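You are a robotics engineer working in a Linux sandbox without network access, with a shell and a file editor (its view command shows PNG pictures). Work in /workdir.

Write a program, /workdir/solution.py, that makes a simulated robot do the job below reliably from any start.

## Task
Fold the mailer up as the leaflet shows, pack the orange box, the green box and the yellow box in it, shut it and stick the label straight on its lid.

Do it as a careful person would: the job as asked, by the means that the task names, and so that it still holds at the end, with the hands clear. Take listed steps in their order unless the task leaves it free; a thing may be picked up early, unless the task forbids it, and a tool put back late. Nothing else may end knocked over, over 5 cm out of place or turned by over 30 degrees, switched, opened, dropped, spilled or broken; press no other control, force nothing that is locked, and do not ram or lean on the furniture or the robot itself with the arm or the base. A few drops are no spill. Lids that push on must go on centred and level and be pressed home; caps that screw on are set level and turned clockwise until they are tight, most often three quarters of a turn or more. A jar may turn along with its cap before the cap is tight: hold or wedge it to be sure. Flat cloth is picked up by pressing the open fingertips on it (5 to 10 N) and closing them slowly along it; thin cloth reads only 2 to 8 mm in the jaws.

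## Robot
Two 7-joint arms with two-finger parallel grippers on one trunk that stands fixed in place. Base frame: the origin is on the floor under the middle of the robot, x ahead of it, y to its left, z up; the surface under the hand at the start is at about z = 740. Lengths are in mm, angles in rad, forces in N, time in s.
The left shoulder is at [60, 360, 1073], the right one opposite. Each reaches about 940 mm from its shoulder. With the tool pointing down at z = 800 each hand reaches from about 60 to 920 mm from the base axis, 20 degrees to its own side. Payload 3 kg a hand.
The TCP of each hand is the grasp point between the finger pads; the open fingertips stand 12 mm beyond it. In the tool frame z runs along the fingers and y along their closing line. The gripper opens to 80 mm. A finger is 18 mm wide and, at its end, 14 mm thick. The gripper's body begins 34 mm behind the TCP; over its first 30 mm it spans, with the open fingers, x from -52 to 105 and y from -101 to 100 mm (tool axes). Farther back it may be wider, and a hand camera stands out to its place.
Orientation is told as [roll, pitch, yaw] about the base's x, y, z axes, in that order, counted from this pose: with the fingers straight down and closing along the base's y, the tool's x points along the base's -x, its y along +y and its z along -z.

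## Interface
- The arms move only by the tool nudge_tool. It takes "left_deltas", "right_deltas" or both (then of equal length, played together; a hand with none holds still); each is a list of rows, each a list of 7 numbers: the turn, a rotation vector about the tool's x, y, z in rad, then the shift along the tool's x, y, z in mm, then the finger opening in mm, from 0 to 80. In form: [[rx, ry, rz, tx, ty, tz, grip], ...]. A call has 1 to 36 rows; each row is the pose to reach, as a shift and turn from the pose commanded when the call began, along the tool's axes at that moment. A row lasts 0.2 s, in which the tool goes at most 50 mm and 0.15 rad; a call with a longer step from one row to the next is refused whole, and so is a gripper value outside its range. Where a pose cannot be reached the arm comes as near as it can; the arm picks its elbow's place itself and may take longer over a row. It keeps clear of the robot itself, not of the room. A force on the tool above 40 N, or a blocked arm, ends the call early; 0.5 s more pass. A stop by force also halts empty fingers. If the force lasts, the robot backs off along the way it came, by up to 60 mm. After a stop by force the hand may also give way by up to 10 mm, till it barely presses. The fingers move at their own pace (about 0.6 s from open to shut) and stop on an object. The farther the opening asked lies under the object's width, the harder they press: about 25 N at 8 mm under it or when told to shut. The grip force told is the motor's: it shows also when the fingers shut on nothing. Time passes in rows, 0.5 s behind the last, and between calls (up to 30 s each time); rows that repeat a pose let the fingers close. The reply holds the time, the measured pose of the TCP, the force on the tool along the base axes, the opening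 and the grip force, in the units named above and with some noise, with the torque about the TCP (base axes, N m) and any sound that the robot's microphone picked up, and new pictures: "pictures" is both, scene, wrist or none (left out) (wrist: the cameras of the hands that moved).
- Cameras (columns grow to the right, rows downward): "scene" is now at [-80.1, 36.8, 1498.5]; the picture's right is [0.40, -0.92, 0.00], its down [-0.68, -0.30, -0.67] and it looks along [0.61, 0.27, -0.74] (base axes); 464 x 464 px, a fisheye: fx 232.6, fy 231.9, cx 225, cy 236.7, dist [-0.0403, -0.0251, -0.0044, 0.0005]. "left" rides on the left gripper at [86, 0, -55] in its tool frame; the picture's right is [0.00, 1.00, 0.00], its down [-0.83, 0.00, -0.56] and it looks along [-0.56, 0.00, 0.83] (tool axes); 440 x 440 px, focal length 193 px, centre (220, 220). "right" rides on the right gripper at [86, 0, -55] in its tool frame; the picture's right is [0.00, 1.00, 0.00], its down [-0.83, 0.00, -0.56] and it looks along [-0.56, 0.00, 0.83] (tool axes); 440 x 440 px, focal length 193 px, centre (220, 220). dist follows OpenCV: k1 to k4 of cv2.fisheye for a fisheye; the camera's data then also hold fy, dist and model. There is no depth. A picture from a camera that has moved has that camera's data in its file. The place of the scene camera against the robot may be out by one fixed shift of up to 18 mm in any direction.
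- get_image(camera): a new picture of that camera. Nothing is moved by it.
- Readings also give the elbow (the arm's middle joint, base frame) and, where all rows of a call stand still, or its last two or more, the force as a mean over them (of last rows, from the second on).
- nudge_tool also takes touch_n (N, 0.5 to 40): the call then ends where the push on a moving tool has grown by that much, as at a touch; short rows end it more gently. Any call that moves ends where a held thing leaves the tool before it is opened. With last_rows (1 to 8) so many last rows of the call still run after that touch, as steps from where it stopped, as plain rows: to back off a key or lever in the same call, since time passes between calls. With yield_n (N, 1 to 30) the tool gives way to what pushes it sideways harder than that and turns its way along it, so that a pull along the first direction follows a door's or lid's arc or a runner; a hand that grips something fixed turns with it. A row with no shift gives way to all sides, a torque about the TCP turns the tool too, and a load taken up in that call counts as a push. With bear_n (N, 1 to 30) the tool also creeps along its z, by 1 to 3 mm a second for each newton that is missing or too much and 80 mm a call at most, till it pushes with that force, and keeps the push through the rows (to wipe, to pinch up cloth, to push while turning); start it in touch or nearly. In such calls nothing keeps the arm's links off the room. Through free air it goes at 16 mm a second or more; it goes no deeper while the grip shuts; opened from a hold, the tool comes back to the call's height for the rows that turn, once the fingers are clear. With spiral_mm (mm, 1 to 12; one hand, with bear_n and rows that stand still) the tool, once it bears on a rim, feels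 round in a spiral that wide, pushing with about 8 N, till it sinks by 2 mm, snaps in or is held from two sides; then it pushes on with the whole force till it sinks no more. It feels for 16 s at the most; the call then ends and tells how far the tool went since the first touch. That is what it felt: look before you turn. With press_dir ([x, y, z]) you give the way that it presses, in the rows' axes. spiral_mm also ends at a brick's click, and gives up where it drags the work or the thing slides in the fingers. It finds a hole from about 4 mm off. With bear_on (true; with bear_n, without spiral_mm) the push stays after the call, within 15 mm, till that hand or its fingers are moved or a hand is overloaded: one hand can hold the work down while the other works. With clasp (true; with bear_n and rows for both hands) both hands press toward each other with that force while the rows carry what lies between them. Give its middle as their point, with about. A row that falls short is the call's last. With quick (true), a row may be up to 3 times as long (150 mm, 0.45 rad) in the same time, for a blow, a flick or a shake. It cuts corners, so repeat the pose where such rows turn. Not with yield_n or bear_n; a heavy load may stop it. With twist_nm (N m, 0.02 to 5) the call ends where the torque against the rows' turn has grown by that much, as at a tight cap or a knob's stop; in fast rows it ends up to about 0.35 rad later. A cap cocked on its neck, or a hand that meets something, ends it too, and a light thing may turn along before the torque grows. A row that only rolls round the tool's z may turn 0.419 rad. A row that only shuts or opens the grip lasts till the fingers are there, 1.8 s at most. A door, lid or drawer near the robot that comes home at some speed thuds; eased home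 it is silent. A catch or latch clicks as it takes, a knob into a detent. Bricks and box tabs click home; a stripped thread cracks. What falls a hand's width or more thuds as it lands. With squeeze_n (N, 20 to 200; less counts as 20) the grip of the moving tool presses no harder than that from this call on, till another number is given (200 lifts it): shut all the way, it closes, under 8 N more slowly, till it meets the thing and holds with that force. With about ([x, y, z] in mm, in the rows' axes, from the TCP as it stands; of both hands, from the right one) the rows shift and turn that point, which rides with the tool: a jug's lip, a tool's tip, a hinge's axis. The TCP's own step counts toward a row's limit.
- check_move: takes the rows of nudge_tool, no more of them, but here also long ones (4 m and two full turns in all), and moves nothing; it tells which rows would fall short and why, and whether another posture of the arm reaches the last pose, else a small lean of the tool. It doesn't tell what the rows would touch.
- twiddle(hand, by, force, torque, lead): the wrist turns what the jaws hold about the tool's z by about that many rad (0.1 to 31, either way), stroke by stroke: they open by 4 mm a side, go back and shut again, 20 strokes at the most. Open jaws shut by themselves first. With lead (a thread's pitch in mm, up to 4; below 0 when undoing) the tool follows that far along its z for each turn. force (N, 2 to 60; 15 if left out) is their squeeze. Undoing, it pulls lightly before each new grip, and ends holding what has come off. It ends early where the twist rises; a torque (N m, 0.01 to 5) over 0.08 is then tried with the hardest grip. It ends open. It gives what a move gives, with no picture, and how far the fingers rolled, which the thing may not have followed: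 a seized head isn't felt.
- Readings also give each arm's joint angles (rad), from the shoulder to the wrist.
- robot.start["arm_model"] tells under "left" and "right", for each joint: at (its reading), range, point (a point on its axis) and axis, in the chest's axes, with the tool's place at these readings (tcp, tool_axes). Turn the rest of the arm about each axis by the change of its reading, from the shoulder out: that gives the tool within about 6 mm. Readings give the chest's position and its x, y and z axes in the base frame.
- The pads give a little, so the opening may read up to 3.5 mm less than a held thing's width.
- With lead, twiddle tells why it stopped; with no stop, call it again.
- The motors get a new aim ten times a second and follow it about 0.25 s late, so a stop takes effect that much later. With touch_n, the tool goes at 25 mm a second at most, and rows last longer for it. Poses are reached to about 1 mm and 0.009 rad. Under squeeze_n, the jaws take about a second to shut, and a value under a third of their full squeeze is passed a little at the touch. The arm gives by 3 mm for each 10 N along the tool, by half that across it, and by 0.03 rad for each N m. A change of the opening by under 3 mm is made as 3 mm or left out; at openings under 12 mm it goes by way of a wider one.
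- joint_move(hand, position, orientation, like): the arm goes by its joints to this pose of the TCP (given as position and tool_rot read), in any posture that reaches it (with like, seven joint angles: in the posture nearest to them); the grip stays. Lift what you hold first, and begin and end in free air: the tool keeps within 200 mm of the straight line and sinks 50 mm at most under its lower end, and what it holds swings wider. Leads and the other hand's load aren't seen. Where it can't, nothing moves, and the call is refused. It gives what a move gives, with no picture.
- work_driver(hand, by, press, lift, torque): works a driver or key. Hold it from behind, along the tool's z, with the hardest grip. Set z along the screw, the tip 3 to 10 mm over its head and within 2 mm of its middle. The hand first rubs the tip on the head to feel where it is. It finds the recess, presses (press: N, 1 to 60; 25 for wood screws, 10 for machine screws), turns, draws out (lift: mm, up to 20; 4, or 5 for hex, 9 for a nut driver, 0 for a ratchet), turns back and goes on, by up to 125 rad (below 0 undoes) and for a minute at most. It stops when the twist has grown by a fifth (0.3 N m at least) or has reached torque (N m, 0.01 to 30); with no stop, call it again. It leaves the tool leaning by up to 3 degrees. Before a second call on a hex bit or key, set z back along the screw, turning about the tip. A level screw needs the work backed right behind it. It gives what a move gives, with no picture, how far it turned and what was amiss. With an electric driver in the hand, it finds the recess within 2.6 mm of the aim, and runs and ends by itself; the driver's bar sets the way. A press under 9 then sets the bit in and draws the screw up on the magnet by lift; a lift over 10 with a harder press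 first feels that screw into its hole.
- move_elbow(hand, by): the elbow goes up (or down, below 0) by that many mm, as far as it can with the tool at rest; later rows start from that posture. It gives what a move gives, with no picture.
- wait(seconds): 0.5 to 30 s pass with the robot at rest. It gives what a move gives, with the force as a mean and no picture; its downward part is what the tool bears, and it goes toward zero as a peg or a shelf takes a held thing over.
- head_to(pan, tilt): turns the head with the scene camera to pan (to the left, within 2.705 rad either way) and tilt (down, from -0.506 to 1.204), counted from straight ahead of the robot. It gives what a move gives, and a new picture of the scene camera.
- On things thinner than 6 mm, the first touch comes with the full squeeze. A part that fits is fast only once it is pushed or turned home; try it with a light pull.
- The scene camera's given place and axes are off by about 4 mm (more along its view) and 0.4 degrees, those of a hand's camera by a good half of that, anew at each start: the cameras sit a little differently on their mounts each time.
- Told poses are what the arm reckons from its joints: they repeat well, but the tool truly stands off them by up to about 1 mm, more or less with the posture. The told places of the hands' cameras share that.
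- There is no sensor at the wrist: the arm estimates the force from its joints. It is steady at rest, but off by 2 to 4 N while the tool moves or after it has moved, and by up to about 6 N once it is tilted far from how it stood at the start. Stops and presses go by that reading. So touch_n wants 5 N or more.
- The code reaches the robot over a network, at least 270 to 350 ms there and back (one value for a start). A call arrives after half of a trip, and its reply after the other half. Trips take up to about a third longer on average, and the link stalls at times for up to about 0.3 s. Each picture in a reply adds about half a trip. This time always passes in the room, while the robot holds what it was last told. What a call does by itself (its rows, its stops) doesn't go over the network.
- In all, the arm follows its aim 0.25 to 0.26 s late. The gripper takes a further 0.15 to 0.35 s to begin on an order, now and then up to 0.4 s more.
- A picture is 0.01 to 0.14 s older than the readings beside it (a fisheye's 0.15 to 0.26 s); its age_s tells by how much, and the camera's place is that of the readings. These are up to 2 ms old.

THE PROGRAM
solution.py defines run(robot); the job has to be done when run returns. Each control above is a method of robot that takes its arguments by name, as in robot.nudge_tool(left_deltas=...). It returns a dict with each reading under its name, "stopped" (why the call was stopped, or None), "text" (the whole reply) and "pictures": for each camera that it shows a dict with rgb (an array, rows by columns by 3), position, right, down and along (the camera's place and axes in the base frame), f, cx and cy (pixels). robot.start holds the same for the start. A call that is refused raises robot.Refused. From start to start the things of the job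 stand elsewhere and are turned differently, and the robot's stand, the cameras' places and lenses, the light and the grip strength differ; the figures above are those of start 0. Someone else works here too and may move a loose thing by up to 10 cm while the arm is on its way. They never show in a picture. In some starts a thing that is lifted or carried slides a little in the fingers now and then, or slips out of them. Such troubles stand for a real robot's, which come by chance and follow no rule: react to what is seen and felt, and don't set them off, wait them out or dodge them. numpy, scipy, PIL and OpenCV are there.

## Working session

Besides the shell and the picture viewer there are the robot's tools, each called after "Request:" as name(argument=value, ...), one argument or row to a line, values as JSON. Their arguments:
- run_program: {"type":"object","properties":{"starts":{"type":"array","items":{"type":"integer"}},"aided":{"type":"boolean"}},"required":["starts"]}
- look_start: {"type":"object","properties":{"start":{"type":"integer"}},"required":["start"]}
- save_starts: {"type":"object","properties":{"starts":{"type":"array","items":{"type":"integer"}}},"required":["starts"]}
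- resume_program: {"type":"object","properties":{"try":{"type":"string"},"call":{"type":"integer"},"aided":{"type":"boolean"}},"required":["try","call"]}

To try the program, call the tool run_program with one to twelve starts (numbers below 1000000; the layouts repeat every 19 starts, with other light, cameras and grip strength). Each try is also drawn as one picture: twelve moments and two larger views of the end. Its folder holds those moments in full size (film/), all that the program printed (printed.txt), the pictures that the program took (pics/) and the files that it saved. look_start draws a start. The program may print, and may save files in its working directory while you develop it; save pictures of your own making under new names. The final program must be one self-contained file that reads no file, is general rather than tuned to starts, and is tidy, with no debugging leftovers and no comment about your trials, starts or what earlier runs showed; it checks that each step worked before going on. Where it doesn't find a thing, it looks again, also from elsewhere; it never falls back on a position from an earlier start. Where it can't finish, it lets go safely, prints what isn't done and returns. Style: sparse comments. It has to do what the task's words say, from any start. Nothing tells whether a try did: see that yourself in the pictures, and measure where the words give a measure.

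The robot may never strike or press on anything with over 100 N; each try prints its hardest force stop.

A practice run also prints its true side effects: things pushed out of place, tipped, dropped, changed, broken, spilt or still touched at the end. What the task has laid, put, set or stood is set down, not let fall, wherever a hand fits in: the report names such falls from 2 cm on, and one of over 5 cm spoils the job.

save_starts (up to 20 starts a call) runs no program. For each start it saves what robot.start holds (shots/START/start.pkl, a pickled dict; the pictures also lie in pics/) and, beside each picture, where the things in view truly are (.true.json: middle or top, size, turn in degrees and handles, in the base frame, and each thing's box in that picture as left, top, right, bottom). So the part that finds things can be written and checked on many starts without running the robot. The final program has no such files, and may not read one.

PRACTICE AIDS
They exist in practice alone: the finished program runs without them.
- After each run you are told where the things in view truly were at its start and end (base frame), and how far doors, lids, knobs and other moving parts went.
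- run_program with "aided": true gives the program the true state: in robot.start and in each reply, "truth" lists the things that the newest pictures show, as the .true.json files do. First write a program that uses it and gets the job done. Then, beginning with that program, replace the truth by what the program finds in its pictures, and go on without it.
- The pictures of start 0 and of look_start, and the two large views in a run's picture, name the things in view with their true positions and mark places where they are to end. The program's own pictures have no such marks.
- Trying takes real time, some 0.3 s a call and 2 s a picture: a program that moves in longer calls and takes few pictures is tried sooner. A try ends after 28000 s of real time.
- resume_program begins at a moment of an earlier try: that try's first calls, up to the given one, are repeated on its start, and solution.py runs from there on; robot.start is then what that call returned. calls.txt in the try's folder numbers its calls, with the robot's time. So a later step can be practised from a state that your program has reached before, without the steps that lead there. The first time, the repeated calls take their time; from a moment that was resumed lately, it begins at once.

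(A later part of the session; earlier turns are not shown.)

Request:
resume_program(
  try="125_start123",
  call=244,
  aided=true,
)

```text
start 123: the program ran to its end; ended at 1042 s after 73 calls; force stops 0; side effects: green box was let fall 5 cm into its place; picture: runs/129_start123/film.png
truly, at the start (base frame, mm): mailer middle [379.0, -63.0, 741.0], turned -89.0 degrees; orange box middle [602.0, -343.0, 756.0], turned 115.0 degrees; mailer inside top [383.0, -63.0, 743.0], turned -89.0 degrees; green box middle [524.0, -374.0, 756.0], turned 108.0 degrees; yellow box middle [446.0, -405.0, 756.0], turned 114.0 degrees; label middle [501.0, 381.0, 815.0], turned -83.0 degrees; mailer left outer wall middle [376.0, 72.0, 741.0], turned to 0.0 degrees (shut 90.0, open 0.0); mailer left back ear middle [473.0, 62.0, 741.0], turned to 0.0 degrees (shut 90.0, open 0.0); mailer left wall top middle [376.0, 112.0, 741.0], turned to 0.0 degrees (shut 90.0, open 0.0); mailer left inner wall middle [375.0, 151.0, 741.0], turned to 0.0 degrees (shut 90.0, open 0.0); mailer left front ear middle [280.0, 58.0, 741.0], turned to -0.0 degrees (shut 90.0, open 0.0); mailer back wall middle [477.0, -61.0, 741.0], turned to -0.0 degrees (shut 90.0, open 0.0); service kit board middle [523.0, -375.0, 744.0], turned 112.0 degrees; mailer right inner wall middle [383.0, -277.0, 741.0], turned to 0.0 degrees (shut 90.0, open 0.0); mailer left lid wing middle [571.0, 56.0, 741.0], turned to 0.0 degrees (shut 90.0, open 0.0); mailer front wall middle [281.0, -65.0, 741.0], turned to 0.0 degrees (shut 90.0, open 0.0)
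truly, at the end (base frame, mm): mailer middle [429.0, -48.0, 741.0], turned -91.0 degrees; orange box middle [440.0, -95.0, 751.0], turned -3.0 degrees; mailer inside top [433.0, -48.0, 743.0], turned -91.0 degrees; green box middle [533.0, -430.0, 780.0], turned 111.0 degrees; yellow box middle [446.0, -405.0, 756.0], turned 114.0 degrees; label middle [501.0, 381.0, 815.0], turned -83.0 degrees; mailer left lid wing middle [491.0, 66.0, 875.0], turned to 0.9 degrees (shut 90.0, open 0.0); mailer tuck flap middle [491.0, -49.0, 967.0], turned to -0.9 degrees (shut 90.0, open 0.0); mailer left wall top middle [430.0, 47.0, 815.0], turned to 85.7 degrees (shut 90.0, open 0.0); mailer lid middle [490.0, -49.0, 874.0], turned to 0.3 degrees (shut 90.0, open 0.0); mailer left outer wall middle [430.0, 50.0, 778.0], turned to 89.6 degrees (shut 90.0, open 0.0); mailer left inner wall middle [430.0, 43.0, 779.0], turned to 93.7 degrees (shut 90.0, open 0.0); service kit board middle [523.0, -375.0, 744.0], turned 112.0 degrees; mailer right lid wing middle [490.0, -163.0, 875.0], turned to -1.9 degrees (shut 90.0, open 0.0); mailer back wall middle [490.0, -49.0, 778.0], turned to 89.8 degrees (shut 90.0, open 0.0); mailer front wall middle [367.0, -48.0, 778.0], turned to 90.1 degrees (shut 90.0, open 0.0)
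truly, parts that move: mailer left outer wall turns from 90 (shut) to 0 (open) degrees: 0 at the start, -0.2 to 90.4 on the way, 89.6 at the end; mailer left back ear turns from 90 (shut) to 0 (open) degrees: 0 at the start, -18 to 148.2 on the way, 89.6 at the end; mailer left wall top turns from 90 (shut) to 0 (open) degrees: 0 at the start, -0.9 to 89.7 on the way, 85.7 at the end; mailer left inner wall turns from 90 (shut) to 0 (open) degrees: 0 at the start, 0 to 132.7 on the way, 93.7 at the end; mailer left front ear turns from 90 (shut) to 0 (open) degrees: -0 at the start, -47.5 to 151.5 on the way, 89.6 at the end; mailer back wall turns from 90 (shut) to 0 (open) degrees: -0 at the start, -0 to 144 on the way, 89.8 at the end; mailer right inner wall turns from 90 (shut) to 0 (open) degrees: 0 at the start, 0 to 133.5 on the way, 96.6 at the end; mailer left lid wing turns from 90 (shut) to 0 (open) degrees: 0 at the start, 0 to 5.2 on the way, 0.9 at the end
Stopped in 12 pack the green box: the green box is not where it was
```

```bash
cd /workdir && cut -c1-190 runs/129_start123/log.txt | grep -v SEEN | head -150; ls runs/129_start123/pics | head -100
```

```text
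226 t=813 overview:806  l[3] e=-0.7,0.7,-0.4 w=80.1 r[3] e=0.5,0.7,0.7 w=79.5 
== 12 pack the green box call 226
   ROOM pack now 11 best (486.4,-47.0,-0.5) 22
227 t=818 pick:1267  l[4] e=1.3,-0.6,0.8 w=80.1 
228 t=820 box_view:1249  r[7] e=0.6,-0.3,0.4 w=79.5 
   BOX green (506.8,-390.2,65.2) true ([508.0, -389.0, 756.0], 66.0, 0)
   BOX yellow (445.3,-406.0,113.9) true ([446.0, -405.0, 756.0], 114.0, 0)
229 t=827 free_box:1243  r[24] e=0.3,0.3,0.0 w=0.0 
230 t=830 free_box:1244  r[14] e=-0.1,-0.3,0.4 w=0.0 
231 t=832 free_box:1245  r[5] e=-1.1,0.2,-0.6 w=0.0 
232 t=837 box_view:1249  r[20] e=0.2,-0.2,0.6 w=79.8 
   BOX green (531.6,-401.5,65.1) true ([532.0, -400.0, 756.0], 65.0, 0)
   BOX yellow (445.6,-406.1,114.0) true ([446.0, -405.0, 756.0], 114.0, 0)
233 t=840 choose_grip:1210  r[8] e=0.0,0.3,0.3 w=57.9 
234 t=842 box_view:1249  r[6] e=-1.2,-0.7,-0.6 w=57.9 
   BOX green (531.9,-401.4,65.0) true ([532.0, -400.0, 756.0], 65.0, 0)
235 t=844 box_view:1249  r[3] e=0.3,-0.8,0.7 w=57.9 
   BOX green (532.0,-401.6,65.1) true ([532.0, -400.0, 756.0], 65.0, 0)
236 t=848 pick:1277  r[13] e=0.7,0.2,-0.2 w=41.4 g=28 
237 t=850 pack:1300  r[4] e=-0.3,0.4,-0.2 w=23.4 STOP stopped in row 4 (right hand): the held thing left the tool; the commanded pose is now the
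238 t=852 put_back:1287  r[3] e=-0.5,-1.0,-0.3 w=0.0 
   WITHDRAW stopped in row 4 (right hand): the held thing left the tool; attempt:1462 <lambda>:1496 pack:1300 go:728 both:725 move:570
239 t=855 withdraw:790  r[13] e=0.7,0.9,0.6 w=0.0 
240 t=858 overview:806  l[7] e=0.1,1.0,0.0 w=80.1 r[7] e=-0.0,-0.3,-0.6 w=79.5 
   PACKED green False (array([ 106., -380.,   40.]), 113.0, 90)
   ROOM pack now 11 best (486.4,-47.0,-0.5) 22
241 t=862 pick:1267  l[4] e=-1.3,-0.5,0.0 w=80.1 
242 t=864 box_view:1249  r[7] e=1.0,0.9,-0.7 w=79.5 
   BOX green None true ([533.0, -430.0, 780.0], 113.0, 90)
   BOX yellow (445.2,-405.5,114.0) true ([446.0, -405.0, 756.0], 114.0, 0)
243 t=866 box_view:1249  r[5] e=-0.1,0.2,0.2 w=79.5 
   BOX green (548.3,-425.2,151.9) true ([533.0, -430.0, 780.0], 113.0, 90)
   BOX yellow (445.7,-405.7,113.2) true ([446.0, -405.0, 756.0], 114.0, 0)
244 t=872 choose_grip:1210  r[20] e=0.3,-0.5,0.2 w=57.6 
245 t=874 box_view:1249  r[6] e=-0.8,-0.2,-0.1 w=57.6 
   BOX green (578.6,-463.0,166.2) true ([533.0, -430.0, 780.0], 113.0, 90)
246 t=876 box_view:1249  r[4] e=0.5,-0.1,0.6 w=57.6 
   BOX green (575.9,-427.4,-7.3) true ([533.0, -430.0, 780.0], 113.0, 90)
247 t=878 box_view:1249  r[3] e=-0.7,0.6,0.2 w=57.6 
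   BOX green (623.5,-455.7,157.6) true ([533.0, -430.0, 780.0], 113.0, 90)
248 t=880 box_view:1249  r[4] e=1.0,0.3,-0.2 w=57.6 
   BOX green (549.3,-460.9,157.0) true ([533.0, -430.0, 780.0], 113.0, 90)
249 t=882 box_view:1249  r[4] e=-0.5,-0.3,-0.3 w=57.6 
   BOX green (694.8,-469.7,-16.2) true ([532.0, -430.0, 780.0], 70.0, 90)
250 t=884 box_view:1249  r[6] e=-0.2,0.0,-0.1 w=57.6 
   BOX green None true ([533.0, -430.0, 780.0], 127.0, 90)
   WITHDRAW the green box is not where it was attempt:1462 <lambda>:1496 pack:1298 pick:1273
251 t=888 withdraw:790  r[13] e=-0.1,0.2,0.8 w=57.6 
252 t=892 overview:806  l[17] e=-0.2,-0.1,-0.3 w=80.1 r[17] e=-0.8,-1.0,-0.3 w=79.5 
   PACKED green False (array([ 106., -380.,   40.]), 127.0, 90)
   ROOM pack now 11 best (486.4,-47.0,-0.5) 22
253 t=896 pick:1267  l[4] e=0.7,0.2,-0.1 w=80.1 
254 t=898 box_view:1249  r[7] e=0.3,-0.1,-1.4 w=79.5 
   BOX green None true ([533.0, -430.0, 780.0], 127.0, 90)
   BOX yellow (445.3,-405.3,113.7) true ([446.0, -405.0, 756.0], 114.0, 0)
255 t=900 box_view:1249  r[5] e=0.0,0.6,-0.1 w=79.5 
   BOX green (536.6,-419.9,148.6) true ([533.0, -430.0, 780.0], 127.0, 90)
   BOX yellow (445.7,-405.1,113.7) true ([446.0, -405.0, 756.0], 114.0, 0)
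256 t=906 choose_grip:1210  r[21] e=-0.2,-0.3,0.1 w=57.6 
257 t=908 box_view:1249  r[6] e=0.3,0.6,-0.3 w=57.6 
   BOX green None true ([533.0, -430.0, 780.0], 127.0, 90)
   WITHDRAW the green box is not where it was attempt:1462 <lambda>:1496 pack:1298 pick:1273
258 t=912 withdraw:790  r[13] e=-0.1,-0.5,-0.3 w=57.6 
259 t=916 overview:806  l[19] e=0.6,-0.2,0.5 w=80.1 r[19] e=-0.7,-0.2,0.3 w=79.5 
   PACKED green False (array([ 105., -381.,   40.]), 127.0, 90)
   ROOM pack now 11 best (486.4,-47.0,-0.5) 22
260 t=920 pick:1267  l[4] e=-1.0,0.3,-0.3 w=80.1 
261 t=922 box_view:1249  r[7] e=0.5,-0.3,-1.1 w=79.5 
   BOX green None true ([533.0, -430.0, 780.0], 127.0, 90)
   BOX yellow (445.2,-405.4,113.3) true ([446.0, -405.0, 756.0], 114.0, 0)
262 t=925 box_view:1249  r[5] e=-0.5,0.6,-0.6 w=79.5 
   BOX green (546.5,-428.6,154.8) true ([533.0, -430.0, 780.0], 127.0, 90)
   BOX yellow (445.9,-406.2,114.2) true ([446.0, -405.0, 756.0], 114.0, 0)
263 t=930 choose_grip:1210  r[20] e=0.4,-0.1,1.0 w=57.6 rF=-1,4,-1 
264 t=932 box_view:1249  r[6] e=-0.4,0.1,-0.6 w=57.6 
   BOX green None true ([533.0, -430.0, 780.0], 127.0, 90)
   WITHDRAW the green box is not where it was attempt:1462 <lambda>:1496 pack:1298 pick:1273
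265 t=936 withdraw:790  r[13] e=0.4,0.7,-0.5 w=57.6 
266 t=940 overview:806  l[18] e=0.4,0.4,0.2 w=80.1 r[18] e=0.1,0.1,0.4 w=79.5 
   PACKED green False (array([ 106., -380.,   40.]), 127.0, 90)
   ROOM pack now 11 best (486.4,-47.0,-0.5) 22
267 t=945 pick:1267  l[4] e=-0.6,0.0,-0.4 w=80.1 
268 t=947 box_view:1249  r[7] e=-0.3,-0.1,-0.4 w=79.5 
   BOX green None true ([533.0, -430.0, 780.0], 127.0, 90)
   BOX yellow (445.4,-405.4,113.3) true ([446.0, -405.0, 756.0], 114.0, 0)
269 t=950 box_view:1249  r[4] e=-0.3,-0.9,-0.5 w=79.5 
   BOX green (536.9,-420.0,149.5) true ([533.0, -430.0, 780.0], 127.0, 90)
   BOX yellow (445.4,-405.9,113.5) true ([446.0, -405.0, 756.0], 114.0, 0)
270 t=955 choose_grip:1210  r[21] e=0.1,0.2,-0.7 w=57.6 
271 t=957 box_view:1249  r[5] e=0.0,0.4,0.9 w=57.6 
   BOX green None true ([533.0, -430.0, 780.0], 127.0, 90)
   WITHDRAW the green box is not where it was attempt:1462 <lambda>:1496 pack:1298 pick:1273
272 t=960 withdraw:790  r[13] e=0.1,0.1,0.0 w=57.6 
273 t=965 overview:806  l[19] e=-0.7,-0.3,-0.1 w=80.1 r[19] e=0.5,0.0,-0.1 w=79.5 
   PACKED green False (array([ 105., -380.,   40.]), 127.0, 90)
   ROOM pack now 11 best (486.4,-47.0,-0.5) 22
274 t=970 pick:1267  l[4] e=-0.2,0.7,0.1 w=80.1 
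275 t=972 box_view:1249  r[7] e=-0.3,-0.3,-0.6 w=79.5 
   BOX green None true ([533.0, -430.0, 780.0], 127.0, 90)
   BOX yellow (445.8,-405.6,114.0) true ([446.0, -405.0, 756.0], 114.0, 0)
276 t=974 box_view:1249  r[4] e=-0.1,0.3,0.2 w=79.5 
   BOX green (536.4,-419.5,147.7) true ([533.0, -430.0, 780.0], 127.0, 90)
   BOX yellow (445.9,-405.3,113.7) true ([446.0, -405.0, 756.0], 114.0, 0)
277 t=979 choose_grip:1210  r[21] e=-0.5,-0.3,-0.3 w=57.6 
278 t=981 box_view:1249  r[5] e=0.6,-0.5,-0.3 w=57.6 
   BOX green (600.7,-478.4,156.0) true ([533.0, -430.0, 780.0], 127.0, 90)
279 t=983 box_view:1249  r[5] e=-0.0,0.4,1.0 w=57.6 
   BOX green (573.5,-424.8,155.8) true ([533.0, -430.0, 780.0], 127.0, 90)
280 t=985 box_view:1249  r[4] e=0.4,-0.6,-0.3 w=57.6 
   BOX green (562.5,-461.7,128.8) true ([533.0, -429.0, 780.0], -114.0, 91)
281 t=991 choose_grip:1210  r[25] e=-0.6,0.5,-0.9 w=57.6 
282 t=994 box_view:1249  r[7] e=0.6,-0.2,0.7 w=57.6 
   BOX green (486.4,-377.4,136.0) true ([533.0, -430.0, 780.0], 111.0, 90)
   WITHDRAW there is no room to take the green box attempt:1462 <lambda>:1496 pack:1298 pick:1270 choose_grip:1208
283 t=998 withdraw:790  r[13] e=-0.7,0.4,0.4 w=57.6 
284 t=1000 overview:806  l[9] e=1.2,0.1,0.3 w=80.1 r[9] e=1.0,0.4,-0.5 w=79.5 
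   PACKED green False (array([ 106., -380.,   40.]), 111.0, 90)
   ROOM pack now 11 best (486.4,-47.0,-0.5) 22
285 t=1005 pick:1267  l[4] e=-1.1,-0.1,0.5 w=80.1 
286 t=1007 box_view:1249  r[7] e=-0.1,-0.3,-1.1 w=79.5 
   BOX green None true ([533.0, -430.0, 780.0], 111.0, 90)
   BOX yellow (445.6,-405.8,114.1) true ([446.0, -405.0, 756.0], 114.0, 0)
287 t=1009 box_view:1249  r[4] e=0.5,0.1,0.8 w=79.5 
   BOX green (537.0,-419.9,149.1) true ([533.0, -430.0, 780.0], 111.0, 90)
   BOX yellow (446.1,-405.9,113.2) true ([446.0, -405.0, 756.0], 114.0, 0)
288 t=1014 choose_grip:1210  r[21] e=-0.4,0.6,-0.2 w=57.6 
289 t=1016 box_view:1249  r[5] e=-0.6,0.2,-0.1 w=57.6 
   BOX green (589.6,-470.6,156.9) true ([533.0, -430.0, 780.0], 111.0, 90)
290 t=1018 box_view:1249  r[4] e=-0.8,0.3,-0.4 w=57.6 
   BOX green (582.9,-427.6,175.8) true ([533.0, -430.0, 780.0], 111.0, 90)
291 t=1020 box_view:1249  r[4] e=0.5,-0.5,0.2 w=57.6 
   BOX green (631.8,-440.4,157.6) true ([533.0, -430.0, 780.0], 111.0, 90)
292 t=1022 box_view:1249  r[4] e=-0.2,-0.1,0.2 w=57.6 
   BOX green (541.8,-479.4,114.0) true ([533.0, -430.0, 780.0], 111.0, 90)
293 t=1028 choose_grip:1210  r[23] e=0.6,-0.3,-0.0 w=57.6 
294 t=1030 box_view:1249  r[7] e=-0.6,0.5,-0.9 w=57.6 
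   BOX green None true ([533.0, -430.0, 780.0], 111.0, 90)
   WITHDRAW the green box is not where it was attempt:1462 <lambda>:1496 pack:1298 pick:1273
295 t=1034 withdraw:790  r[13] e=-0.1,-0.2,0.4 w=57.6 
296 t=1037 overview:806  l[10] e=-0.3,-0.0,-0.1 w=80.1 r[10] e=1.3,0.4,0.6 w=79.5 
297 t=1039 overview:809  r[4] e=0.1,-0.2,0.1 w=79.5 
298 t=1042 unwind:584  rq=-0.3,-0.4,0.0,2.6,0.3,1.0,-2.0 
   PACKED green False (array([ 105., -380.,   40.]), 111.0, 90)
   WITHDRAW the green box is not where it was run:1639 <lambda>:1512 pack:1496 attempt:1470 attempt:1462 <lambda>:1496 pack:1298 pick:1273
FAILED pack the green box the green box is not where it was
292_left.json
292_left.png
292_right.json
292_right.png
292_scene.json
292_scene.png
293_left.json
293_left.png
293_right.json
293_right.png
293_scene.json
293_scene.png
295_right.json
295_right.png
299_right.json
299_right.png
301_right.json
301_right.png
302_right.json
302_right.png
307_left.json
307_left.png
307_right.json
307_right.png
307_scene.json
307_scene.png
309_right.json
309_right.png
310_right.json
310_right.png
312_right.json
312_right.png
313_right.json
313_right.png
314_right.json
314_right.png
315_right.json
315_right.png
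316_right.json
316_right.png
317_right.json
317_right.png
319_left.json
319_left.png
319_right.json
319_right.png
319_scene.json
319_scene.png
321_right.json
321_right.png
322_right.json
322_right.png
324_right.json
324_right.png
326_left.json
326_left.png
326_right.json
326_right.png
326_scene.json
326_scene.png
328_right.json
328_right.png
329_right.json
329_right.png
331_right.json
331_right.png
333_left.json
333_left.png
333_right.json
333_right.png
333_scene.json
333_scene.png
335_right.json
335_right.png
336_right.json
336_right.png
338_right.json
338_right.png
340_left.json
340_left.png
340_right.json
340_right.png
340_scene.json
340_scene.png
342_right.json
342_right.png
343_right.json
343_right.png
345_right.json
345_right.png
346_right.json
346_right.png
347_right.json
347_right.png
349_right.json
349_right.png
351_left.json
351_left.png
351_right.json
351_right.png
```

View /workdir/runs/129_start123/film.png

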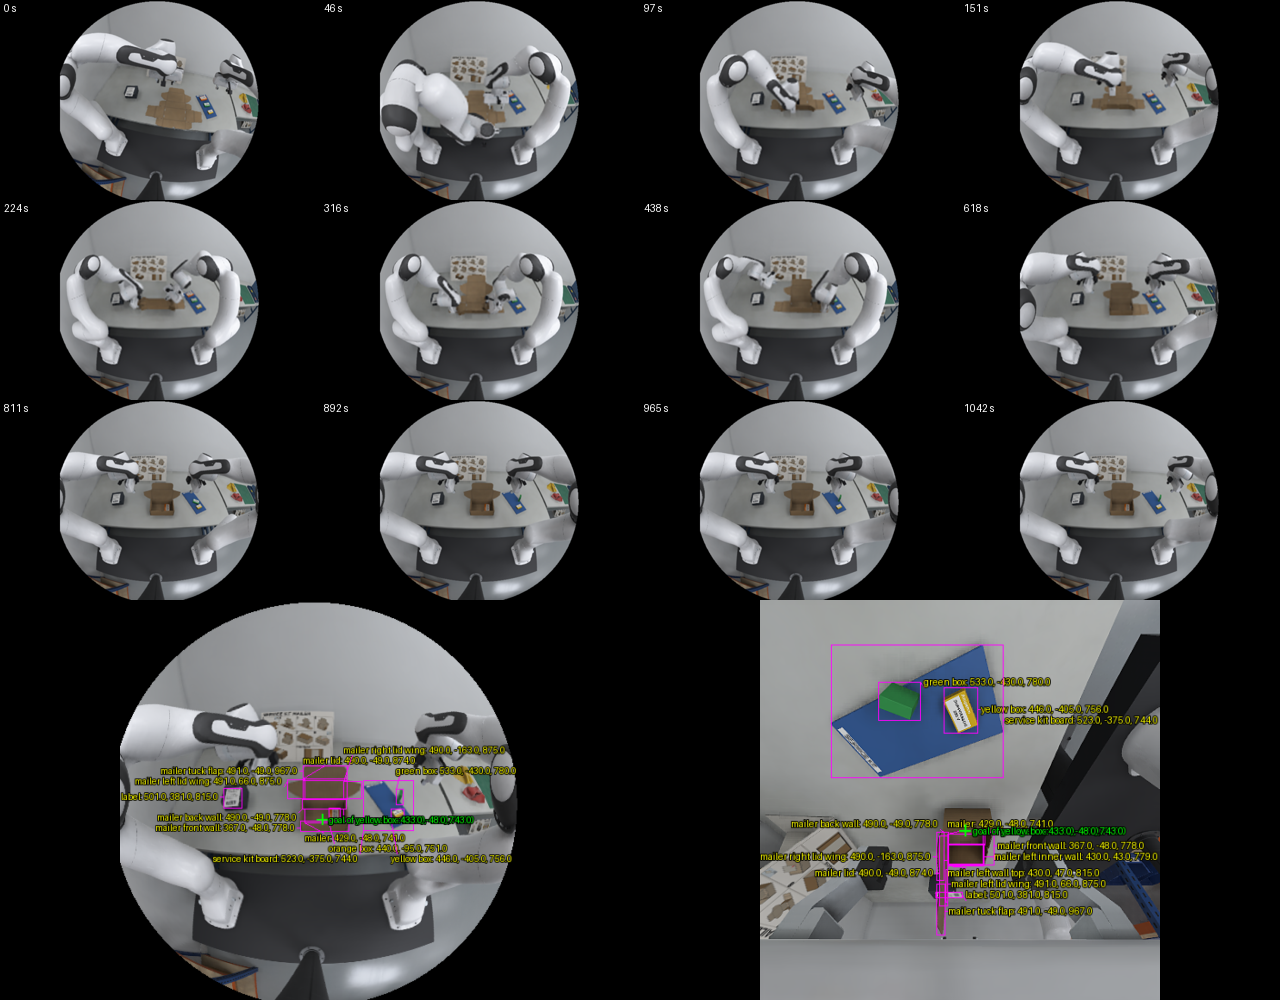

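```bash
cd /workdir && for d in runs/1[01]*_start* runs/12[0-5]_start* runs/[89]?_start*; do f=$d/log.txt; [ -f $f ] || continue; n=$(grep -c "PACKED .* True" $f); m=$(grep -E "WITHDRAW.*pack:" $f | cut -c13-70 | tr '\n' '|'); p=$(grep "PACKED .* False" $f | cut -c10-80 | head -2| tr '\n' '|'); [ -n "$m$p" ] && echo "$d n=$n $m $p"; done; echo; grep -l "PACKED yellow True" runs/*/log.txt | wc -l; cat src/c_find.py
```

```text
runs/104_start28 n=3 stopped in row 4 (right hand): the held thing left the too|  yellow False (array([  43., -382.,   16.]), 118.0, 0)|
runs/114_start68 n=3 stopped in row 13 (right hand): the held thing left the to|  orange False (array([  15., -207.,    8.]), 4.0, 0)|
runs/118_start88 n=3 the yellow box has swung down in the jaws attempt:1400 <la|  yellow False (array([  -7., -361.,   16.]), 112.0, 0)|
runs/118_start90 n=3 stopped in row 4 (right hand): the held thing left the too|  yellow False (array([ 201., -285.,   16.]), -64.0, 0)|
runs/118_start94 n=3 stopped in row 4 (right hand): the held thing left the too|  orange False (array([  29., -372.,   16.]), -51.0, 0)|
runs/124_start107 n=3 stopped in row 4 (right hand): the held thing left the too|stopped in row 4 (right hand): the held thing left the too|  green False (array([  68., -360.,   16.]), 106.0, 0)| green False (array([  72., -372.,   16.]), 108.0, 0)|
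runs/124_start109 n=3 stopped in row 4 (right hand): the held thing left the too|  yellow False (array([ 209., -296.,   16.]), -58.0, 0)|
runs/125_start116 n=0 there is no room to take the orange box attempt:1409 <lamb|there is no room to take the orange box attempt:1409 <lamb|there is no room to take the orange box attempt:1409 <lamb|there is no room to take the orange box attempt:1409 <lamb|there is no room to take the orange box attempt:1409 <lamb|there is no room to take the orange box run:1586 <lambda>:|  orange False (array([ 161., -306.,   16.]), 92.0, 0)| orange False (array([ 161., -307.,   16.]), 92.0, 0)|
runs/125_start123 n=1 stopped in row 4 (right hand): the held thing left the too|stopped in row 6 (right hand): the held thing left the too|there is no room to take the green box attempt:1409 <lambd|there is no room to take the green box attempt:1409 <lambd|there is no room to take the green box attempt:1409 <lambd|there is no room to take the green box run:1586 <lambda>:1|  green False (array([ 117., -408.,   13.]), 99.0, 8)| green False (array([  81., -339.,   16.]), 67.0, 0)|

86


# ---- Finding things ----

BOXES = {'orange': (78, 46), 'green': (64, 42), 'yellow': (56, 36)}
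BOARD = block((-65, 65), (-140, 140), (0, 8))
LABEL = block((-57, 57), (-38, 38), [0])


def best_angle(views, state, crease):
    """The angle of one crease that explains the brown best; the present one unless another is clearly better."""
    weights = [(2 * view.maps['brown'] - 1) * view.clear for view in views]

    def score(angle):
        bodies = mailer_bodies({**state, crease: angle})
        return sum((view.cover(bodies) * weight).sum() for view, weight in zip(views, weights))

    other = max(range(-30, 125, 6), key=lambda angle: score(angle) - 0.5 * abs(angle - state[crease]))
    return float(other) if score(other) > score(state[crease]) + 60 else state[crease]


def find_mailer(views, state, moved=(), span=None):
    """The mailer near a guess, with the creases that may have moved; with a span it is sought that far off."""
    state = dict(state)
    if span:
        points = local(surface(mailer_bodies(state)), state) * (0.96, 0.96, 1)
        points[:, 2] = np.round(points[:, 2] / 25) * 25
        yaws = state['yaw'] + np.arange(-60, 61, 5)
        state.update(match(views, [('brown', 1, points)], (state['x'], state['y']), span, yaws, 8)[0])
    doubts = {'x': 20, 'y': 20, 'yaw': 5}
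    doubts.update({name: 8 if name in moved else 2 for name in PANELS if name in moved or state.get(name)})
    state = fit(views, 'warm', mailer_bodies, state, doubts, (12, 8, 5))
    for _ in range(3):
        before = dict(state)
        for crease in moved:
            state[crease] = best_angle(views, state, crease)
        settled = state == before
        state = fit(views, 'warm', mailer_bodies, state, doubts, (5, 3, 2, 2))
        if settled:
            break
    # Boxes and label are not brown.
    contents = block((-58, 58), (-45, 45), [77]) if state['lid'] > 60 else block((-58, 58), (-90, 90), (3, 20))
    return state if overlap(views, 'brown', mailer_bodies(state), place(contents, state)) > 0.9 else None


def find_table(views, mailer):
    """A frame on the table's near edge, at y = 0."""
    xs, ys = np.arange(mailer['x'] - 350, mailer['x'], 1.0), np.arange(-400.0, 401, 8)
    grid = block(xs, ys, [TABLE]).reshape(len(xs), len(ys), 3)
    # The head sees roughly where the top begins; only the hands see its edge without the face below it.
    top = from_above([view for view in views if view.camera.name == 'scene'], 'light', grid + (10, 0, 0)) > -0.35
    rise = 0
    for view in views:
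        if view.camera.name != 'scene':
            pixels = view.project(grid)
            light, clear = sample(view.maps['light'], pixels), sample(view.clear * (1 - view.maps['brown']), pixels)
            rise = rise + np.clip(light[6:] - light[:-6], 0, 0.3) * (clear[6:] * clear[:-6] > 0.99) * top[6:]
    best = None, 0.05 * len(ys)
    for yaw in np.arange(-8, 8.1, 0.5):
        votes = sum(np.roll(column, round(y * sin(yaw))) for column, y in zip(rise.T, ys))
        votes = np.convolve(votes, np.ones(5) / 5, 'same')
        if votes.max() > best[1]:
            best = dict(x=xs[votes.argmax() + 3], y=0.0, z=TABLE, yaw=yaw), votes.max()
    return best[0]


def seek(views, pattern, table, yaws, cell):
    """Matches a pattern anywhere on the table."""
    return match(views, pattern, (table['x'] + 260, 0), (230, 640), yaws, cell)


def find_board(views, table):
    pose, score = seek(views, [('blue', 1, ring(52, 128, 8)), ('blue', -1, ring(80, 155, 8))], table, range(0, 180, 6), 8)
    if score > 0.3:
        return fit(views, 'blue', lambda state: [place(BOARD, state)], pose, dict(x=10, y=10, yaw=4))


def find_feeder(views, table):
    """The label's frame on the feeder, x away from its free end."""
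    body = np.vstack([patch(-25, 78, y, y + 6, 72) for y in (-53, 47)] + [patch(66, 78, -45, 45, 72)])
    pattern = [('dark', 1, body), ('dark', 0.5, patch(-20, 70, -45, 45, 20)), ('dark', -1, patch(-20, 48, -28, 28, 75)),
               ('dark', -0.3, ring(100, 100, 75))]
    pose, score = seek(views, pattern, table, range(-60, 61, 6), 6)
    if score > 0.5:
        return dict(pose, z=TABLE + 75.5)


def label_map(view):
    view.maps['label'] = 2.5 * np.clip(cv2.morphologyEx(view.maps['light'], cv2.MORPH_CLOSE, np.ones((9, 9))), -0.3, 0.5)


def find_label(views, guess):
    for view in views:
        label_map(view)
    pose = fit(views, 'label', lambda state: [place(LABEL, state)], guess, dict(x=15, y=15, yaw=8), (14, 10, 6, 3, 2, 2))
    seen = sum(len(edges(view, 'label', [place(LABEL, pose)], 1.5)[0]) for view in views)
    if seen > 0.5 * sum(len(contour(view, [place(LABEL, pose)])[0]) for view in views):
        return pose


def box_body(name, pose):
    length, width = BOXES[name]
    return place(block((-length / 2, length / 2), (-width / 2, width / 2), (0, 16)), pose)


def vivid(view, name):
    """A box's colour where it is too bright to be card in shadow."""
    return view.maps[name] * (view.rgb.max(2) > 0.4 * view.camera.grey)


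def find_box(view, name, guess, board, span=(140, 140)):
    """A box in a close view, within a span of a guess."""
    length, width = BOXES[name]
    first, last = COLOURS[name][:2]
    tint = view.tinted(first - 8, last + 8, 0.2, 9)
    near = view.cover([place(block((-span[0], span[0]), (-span[1], span[1]), (0, 24)), guess)]) * view.clear
    count, parts = cv2.connectedComponents(np.uint8(cv2.dilate(tint * near, np.ones((3, 3)))))
    sizes = np.bincount(parts.ravel(), (vivid(view, name) * near).ravel(), count)
    pattern = [('box', 1, patch(-length / 2, length / 2, -width / 2, width / 2, 16, 3))]
    for part in np.argsort(-sizes)[:min(3, (sizes > 40).sum())]:
        view.maps['box'] = np.zeros_like(tint)
        paint(view.maps['box'], np.argwhere((parts == part) & (tint > 0))[:, ::-1] + 0.5, 1)
        pose = match([view], pattern, (guess['x'], guess['y']), [max(span)] * 2, range(0, 180, 6), 3)[0]
        if (abs(local((pose['x'], pose['y'], 0), board)[:2]) < (65, 140)).all():
            pose['z'] += 8
        pose = fit([view], 'box', lambda state: [box_body(name, state)], pose, dict(x=10, y=10, yaw=10), (10, 8, 5, 3, 2))
        if overlap([view], 'box', [box_body(name, pose)]) > 0.55:
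            return pose


def packed(views, name, mailer):
    inside = place(block((-58, 58), (-90, 90), (3, 20)), mailer)
    return sum((vivid(view, name) * view.cover([inside]) * view.clear).sum() for view in views) > 20
```

```bash
cd /workdir && cat src/a_geom.py src/b_pics.py
```

```text
"""Fold a mailer, pack three boxes in it, shut it and stick the label on its lid.

Lengths are in mm and angles in degrees. The mailer's own frame has its origin on the
table under the middle of the floor panel, x toward the lid and y to the left.
A side is 1 for left and -1 for right.
"""
import cv2
import numpy as np
from scipy.spatial.transform import Rotation

TABLE = 740.0
UP = np.array([0.0, 0.0, 1.0])
HANDS = {1: 'left', -1: 'right'}
DOWN = np.diag([-1.0, 1.0, -1.0])


class Trouble(Exception):
    """A step did not go as it should."""


def sin(angle):
    return np.sin(np.radians(angle))


def cos(angle):
    return np.cos(np.radians(angle))


def heading(angle):
    return np.array([cos(angle), sin(angle), 0.0])


def turn(axis, angle):
    x, y, z = axis
    cross = np.array([[0, -z, y], [z, 0, -x], [-y, x, 0]])
    return np.eye(3) + sin(angle) * cross + (1 - cos(angle)) * cross @ cross


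def place(points, pose):
    """Points of a thing's own frame in the base frame."""
    return np.asarray(points, float) @ turn(UP, pose['yaw']).T + [pose['x'], pose['y'], pose['z']]


def local(points, pose):
    return (np.asarray(points, float) - [pose['x'], pose['y'], pose['z']]) @ turn(UP, pose['yaw'])


def block(xs, ys, zs):
    return np.array([(x, y, z) for x in xs for y in ys for z in zs], float)


def patch(x0, x1, y0, y1, z=0.0, gap=10):
    """A level rectangle as evenly spread points."""
    xs, ys = (np.linspace(a, b, int((b - a) / gap) + 2) for a, b in ((x0, x1), (y0, y1)))
    return block(xs, ys, [z])


def ring(half_x, half_y, z=0.0, gap=10):
    points = patch(-half_x, half_x, -half_y, half_y, z, gap)
    return points[np.isclose(abs(points[:, :2]), [half_x, half_y]).any(1)]


# ---- The mailer ----

def mirrored(half):
    return half + [(x, -y) for x, y in half[::-1]]


def die_cut():
    """Each panel of the flat blank: its parent, a point and the axis of its crease, and its outline."""
    ear = [(63.5, 95), (132.3, 95), (130.3, 126), (117, 151.7), (66, 151.7), (63.5, 148)]
    wing = [(137, 87.5), (142, 105), (154, 123), (170, 138), (187, 150), (225, 150), (247, 87.5)]
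    panels = {
        'floor': (None, None, None, mirrored([(-61.5, 98.5), (61.5, 98.5)])),
        'front': ('floor', (-61.5, 0), (0, 1), mirrored([(-134.5, 95), (-61.5, 95)])),
        'back': ('floor', (61.5, 0), (0, -1), mirrored([(61.5, 95), (134.5, 95)])),
        'lid': ('back', (134.5, 0), (0, -1), mirrored([(134.5, 87.5), (254, 87.5)])),
        'tuck': ('lid', (254, 0), (0, -1), mirrored([(254, 81.5), (302, 81.5), (315, 76), (320, 64)]))}
    for side in HANDS:
        for name, parent, outline in (
                ('front ear', 'front', [(-x, y) for x, y in ear]),
                ('back ear', 'back', ear),
                ('wing', 'lid', wing),
                ('outer', 'floor', [(-62.3, 98.5), (62.3, 98.5), (62.3, 171.4), (-62.3, 171.4)]),
                ('top', ('outer', side), [(-58.5, 171.4), (58.5, 171.4), (58.5, 178.2), (-58.5, 178.2)]),
                ('inner', ('top', side), [(-58.3, 178.2), (58.3, 178.2), (55, 248), (-55, 248)])):
            outline = [(x, side * y) for x, y in outline]
            panels[name, side] = (parent, (0, outline[0][1]), (side, 0), outline)
    return panels


PANELS = die_cut()
SLABS = {name: np.array([(x, y, z) for z in (0, 3) for x, y in panel[3]]) for name, panel in PANELS.items()}


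def mailer_bodies(state):
    """The corners of each panel, for a state that holds the pose and the angle of each crease."""
    frames = {'floor': (turn(UP, state['yaw']), place((0, 0, 0), state))}
    for name, (parent, point, axis, _) in PANELS.items():
        if parent:
            axes, origin = frames[parent]
            hinge, fold = np.array([*point, 1.5]), turn((*axis, 0), state[name])
            frames[name] = axes @ fold, origin + axes @ (hinge - fold @ hinge)
    return [SLABS[name] @ axes.T + origin for name, (axes, origin) in frames.items()]


def surface(bodies, gap=12):
    """Points spread over slabs."""
    points = []
    for body in bodies:
        face = body[len(body) // 2:]
        for a, b in zip(face, np.roll(face, 1, 0)):
            for rim in np.linspace(a, b, int(np.linalg.norm(a - b) / gap) + 1, endpoint=False):
                points += [rim, (rim + face.mean(0)) / 2]
    return np.array(points)


# ---- Pictures ----

# Ranges of hue and strength in the plane of log(red / green) and log(blue / green).
COLOURS = {'brown': (-80, -30, 0.17, 1.2), 'blue': (105, 160, 0.25, 9), 'orange': (-60, -15, 0.7, 9),
           'yellow': (-100, -70, 0.6, 9), 'green': (-180, -125, 0.4, 9)}


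class Camera:
    """What is learnt about a camera: its white, and how far it sits off its told place."""

    def __init__(self, name, picture):
        self.name = name
        rgb = cv2.blur(picture['rgb'], (3, 3)).reshape(-1, 3) + 1.0
        rgb = rgb[(rgb[:, 1] > 80) & (rgb.max(1) < 252)]
        counts, edges, _ = np.histogram2d(*np.log(rgb[:, ::2] / rgb[:, 1:2]).T, 60, [(-0.3, 0.3)] * 2)
        peak = np.unravel_index(cv2.GaussianBlur(counts, (0, 0), 1.5).argmax(), counts.shape)
        red, blue = np.exp(edges[list(peak)] + 0.005)
        self.white, self.grey = np.float32([red, 1, blue]), np.float32(np.median(rgb[:, 1]))
        self.fix = np.zeros(7)  # shift, turn, and by how many pixels things look too fat


class View:
    def __init__(self, camera, picture, opening=None):
        self.camera, self.picture = camera, picture
        self.centre = np.array(picture['position'], float)
        self.axes = np.array([picture[key] for key in ('right', 'down', 'along')], float)
        self.rgb = (picture['rgb'] / camera.white).astype(np.float32) + 1
        smooth = cv2.GaussianBlur(self.rgb, (0, 0), 0.7)
        red, blue = np.log(smooth[..., ::2] / smooth[..., 1:2]).transpose(2, 0, 1)
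        self.hue, self.strength = np.degrees(np.arctan2(blue, red)), np.hypot(red, blue) * (smooth.max(2) > 25)
        self.maps = {name: self.tinted(*limits) for name, limits in COLOURS.items()}
        self.maps['warm'] = np.clip((self.rgb[..., 0] - self.rgb[..., 2]) / (self.rgb[..., 0] + 10), -0.05, 0.4) / 0.35
        self.maps['light'] = np.log(self.rgb.mean(2) / camera.grey)
        self.maps['dark'] = np.float32((self.maps['light'] < -0.6) & (self.strength < 0.35))
        self.clear = np.ones(self.hue.shape, np.float32)
        if opening is not None:
            self.hide_hand(opening)

    def tinted(self, first, last, weakest, strongest):
        return np.float32((self.hue > first) & (self.hue < last) & (self.strength > weakest) & (self.strength < strongest))

    def hide_hand(self, opening):
        axes = np.array([(0, 1, 0), (-0.828, 0, -0.561), (-0.561, 0, 0.828)])
        parts = [block((-19, 19), (-150, 150), (-31, -32))]
        for inner in (opening / 2 - 2, -opening / 2 + 2):
            outer = inner + np.sign(inner or 1) * np.array([19, 32])
            parts.append(np.vstack([block((-11, 11), (inner, outer[0]), [14]), block((-12, 12), (inner, outer[1]), [-32])]))
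        for part in parts:
            seen = (part - (86, 0, -55)) @ axes.T
            paint(self.clear, seen[:, :2] / seen[:, 2:] * self.picture['f'] + (self.picture['cx'], self.picture['cy']), 0)
        self.clear[-50:] = 0

    def project(self, points):
        picture, fix = self.picture, self.camera.fix
        seen = (points - self.centre) @ self.axes.T - fix[:3]
        x, y, z = np.moveaxis(seen - np.cross(np.radians(fix[3:6]), seen), -1, 0)
        if picture.get('model') == 'fisheye':
            radius = np.hypot(x, y) + 1e-9
            angle = np.arctan2(radius, z)
            scale = angle * np.polyval([*picture['dist'][::-1], 1], angle ** 2) / radius
        else:
            scale = 1 / np.maximum(z, 10)
        return np.stack([picture['cx'] + picture['f'] * x * scale,
                         picture['cy'] + picture.get('fy', picture['f']) * y * scale], -1)

    def cover(self, bodies):
        """The mask of convex bodies."""
        mask = np.zeros(self.clear.shape, np.float32)
        for pixels in np.split(self.project(np.vstack(bodies)), np.cumsum([len(b) for b in bodies[:-1]], dtype=int)):
            paint(mask, pixels, 1)
        return mask


def paint(image, pixels, value):
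    hull = cv2.convexHull(np.int32(np.round((pixels - 0.5) * 16)))
    cv2.fillConvexPoly(image, hull, value, shift=4)


def sample(image, pixels):
    grid = np.float32(pixels - 0.5).reshape(len(pixels), -1, 2)
    return cv2.remap(image, grid, None, cv2.INTER_LINEAR).reshape(pixels.shape[:-1])


def from_above(views, key, grid):
    """The mean of one map over the views, at a grid of points."""
    total, count = 0, 0
    for view in views:
        pixels = view.project(grid)
        clear = sample(view.clear, pixels)
        total, count = total + clear * sample(view.maps[key], pixels), count + clear
    return np.float32(total / np.maximum(count, 0.9))


def match(views, pattern, centre, span, yaws, cell):
    """Where a pattern of (map, weight, points) fits best on the table: the pose and its score."""
    reach = int(max(np.hypot(*points[:, :2].T).max() for _, _, points in pattern) / cell) + 2
    xs, ys = (middle + cell * np.arange(-(half // cell) - reach, half // cell + reach + 1)
              for middle, half in zip(centre, span))
    layers = []
    for key, weight, points in pattern:
        for z in np.unique(points[:, 2]):
            seen = from_above(views, key, np.stack(np.meshgrid(xs, ys, TABLE + z, indexing='ij'), -1)[:, :, 0])
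            layers.append((seen, weight / len(points), points[points[:, 2] == z]))
    best = None, -np.inf
    for yaw in yaws:
        scores = 0
        for seen, weight, points in layers:
            kernel = np.zeros((2 * reach + 1,) * 2, np.float32)
            np.add.at(kernel, tuple(np.round(points @ turn(UP, -yaw) / cell + reach).astype(int).T[:2]), weight)
            scores = scores + cv2.matchTemplate(seen, kernel, cv2.TM_CCORR)
        i, j = np.unravel_index(scores.argmax(), scores.shape)
        if scores[i, j] > best[1]:
            best = dict(x=xs[i + reach], y=ys[j + reach], z=TABLE, yaw=float(yaw)), scores[i, j]
    return best


def contour(view, bodies):
    """Points along the silhouette, as mixes of the bodies' corners, and their outward normals."""
    pixels = view.project(np.vstack(bodies))
    mixes, normals, first = [], [], 0
    for body in bodies:
        hull = first + cv2.convexHull(np.float32(pixels[first:first + len(body)]), returnPoints=False).ravel()
        first += len(body)
        for i, j in zip(hull, np.roll(hull, -1)):
            along = pixels[j] - pixels[i]
            length = np.linalg.norm(along)
            count = min(int(length / 3), 100)
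            for share in (np.arange(count) + 0.5) / max(count, 1):
                mix = np.zeros(len(pixels))
                mix[i], mix[j] = 1 - share, share
                mixes.append(mix)
                normals.append((along[1] / length, -along[0] / length))
    return np.reshape(mixes, (-1, len(pixels))), np.reshape(normals, (-1, 2))


def edges(view, key, bodies, reach):
    """Where one map falls off near the silhouette: the mixes, the normals and the pixels found."""
    mixes, normals = contour(view, bodies)
    if not len(mixes):
        return mixes, normals, normals
    pixels = view.project(mixes @ np.vstack(bodies))
    steps = np.arange(-reach - 1.5, reach + 1.6, 0.5)
    probes = pixels[:, None] + steps[:, None] * normals[:, None]
    profile = sample(cv2.GaussianBlur(view.maps[key], (0, 0), 0.8), probes)
    fall = profile[:, :-4] - profile[:, 4:]
    peak = (fall * (1 - 0.3 * (steps[2:-2] / reach) ** 2))[:, 1:-1].argmax(1) + 1
    before, top, after = (fall[np.arange(len(fall)), peak + i] for i in (-1, 0, 1))
    offset = steps[peak + 2] + 0.25 * np.clip((before - after) / np.minimum(before + after - 2 * top, -1e-6), -2, 2)
    good = (top > 0.3) & (sample(view.clear, probes).min(1) > 0.99)
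    good &= sample(view.cover(bodies), probes[:, steps > 1.9]).max(1) < 0.5
    return mixes[good], normals[good], (pixels + offset[:, None] * normals)[good]


def fit(views, key, shape, state, doubts, reaches=(8, 5, 3, 2, 2), calibrate=False):
    """Fits the silhouette of shape(state) to the views; doubts gives the free values and their spreads."""
    cameras = list({view.camera: None for view in views}) if calibrate else []
    names, state = list(doubts), dict(state)
    values = np.concatenate([[state[name] for name in names]] + [camera.fix for camera in cameras])
    prior, spread = values.copy(), list(doubts.values())
    for camera in cameras:
        spread += [10, 10, 10, 0.4, 0.4, 0.4, 0.5] if camera.name == 'scene' else [2, 2, 2.5, 0.25, 0.25, 0.25, 0.5]
    spread = np.array(spread, float)

    def adopt(values):
        state.update(zip(names, values))
        for camera, fix in zip(cameras, np.reshape(values[len(names):], (-1, 7))):
            camera.fix = fix.copy()
        return shape(state)

    def misses(values):
        corners = np.vstack(adopt(values))
        return np.concatenate([((view.project(mixes @ corners) - found) * normals).sum(1) + view.camera.fix[6]
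                               for view, (mixes, normals, found) in zip(views, seen)])

    for reach in reaches:
        seen = [edges(view, key, adopt(values), reach) for view in views]
        miss = misses(values)
        slopes = np.array([(misses(values + step) - miss) * 100 for step in np.diag(spread / 100)]).T
        move = np.zeros(len(values))
        for _ in range(4):
            weights = 0.5 / (1 + ((miss + slopes @ move) / (0.3 * reach)) ** 2) ** 2
            weighted = slopes.T * weights
            move = -np.linalg.solve(weighted @ slopes + np.eye(len(values)), weighted @ miss + (values - prior) / spread)
        values = values + move * spread
    adopt(values)
    return state


def overlap(views, key, bodies, excused=None):
    """How well the bodies and the colour near them cover each other, from 0 to 1; in one place any colour will do."""
    both = either = 0
    for view in views:
        mask = view.cover(bodies)
        colour = view.maps[key] * cv2.dilate(mask, np.ones((25, 25), np.uint8))
        if excused is not None:
            colour = np.maximum(colour, mask * view.cover([excused]))
        both, either = both + (mask * colour * view.clear).sum(), either + (np.maximum(mask, colour) * view.clear).sum()
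    return both / max(either, 1)
ctx16: shut_lid reworked (press on arc r=41..43, guard slide), half-open retry tested OK. Batch 124 (aided 100-111): 12/12.
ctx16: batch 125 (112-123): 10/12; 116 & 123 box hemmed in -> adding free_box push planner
```

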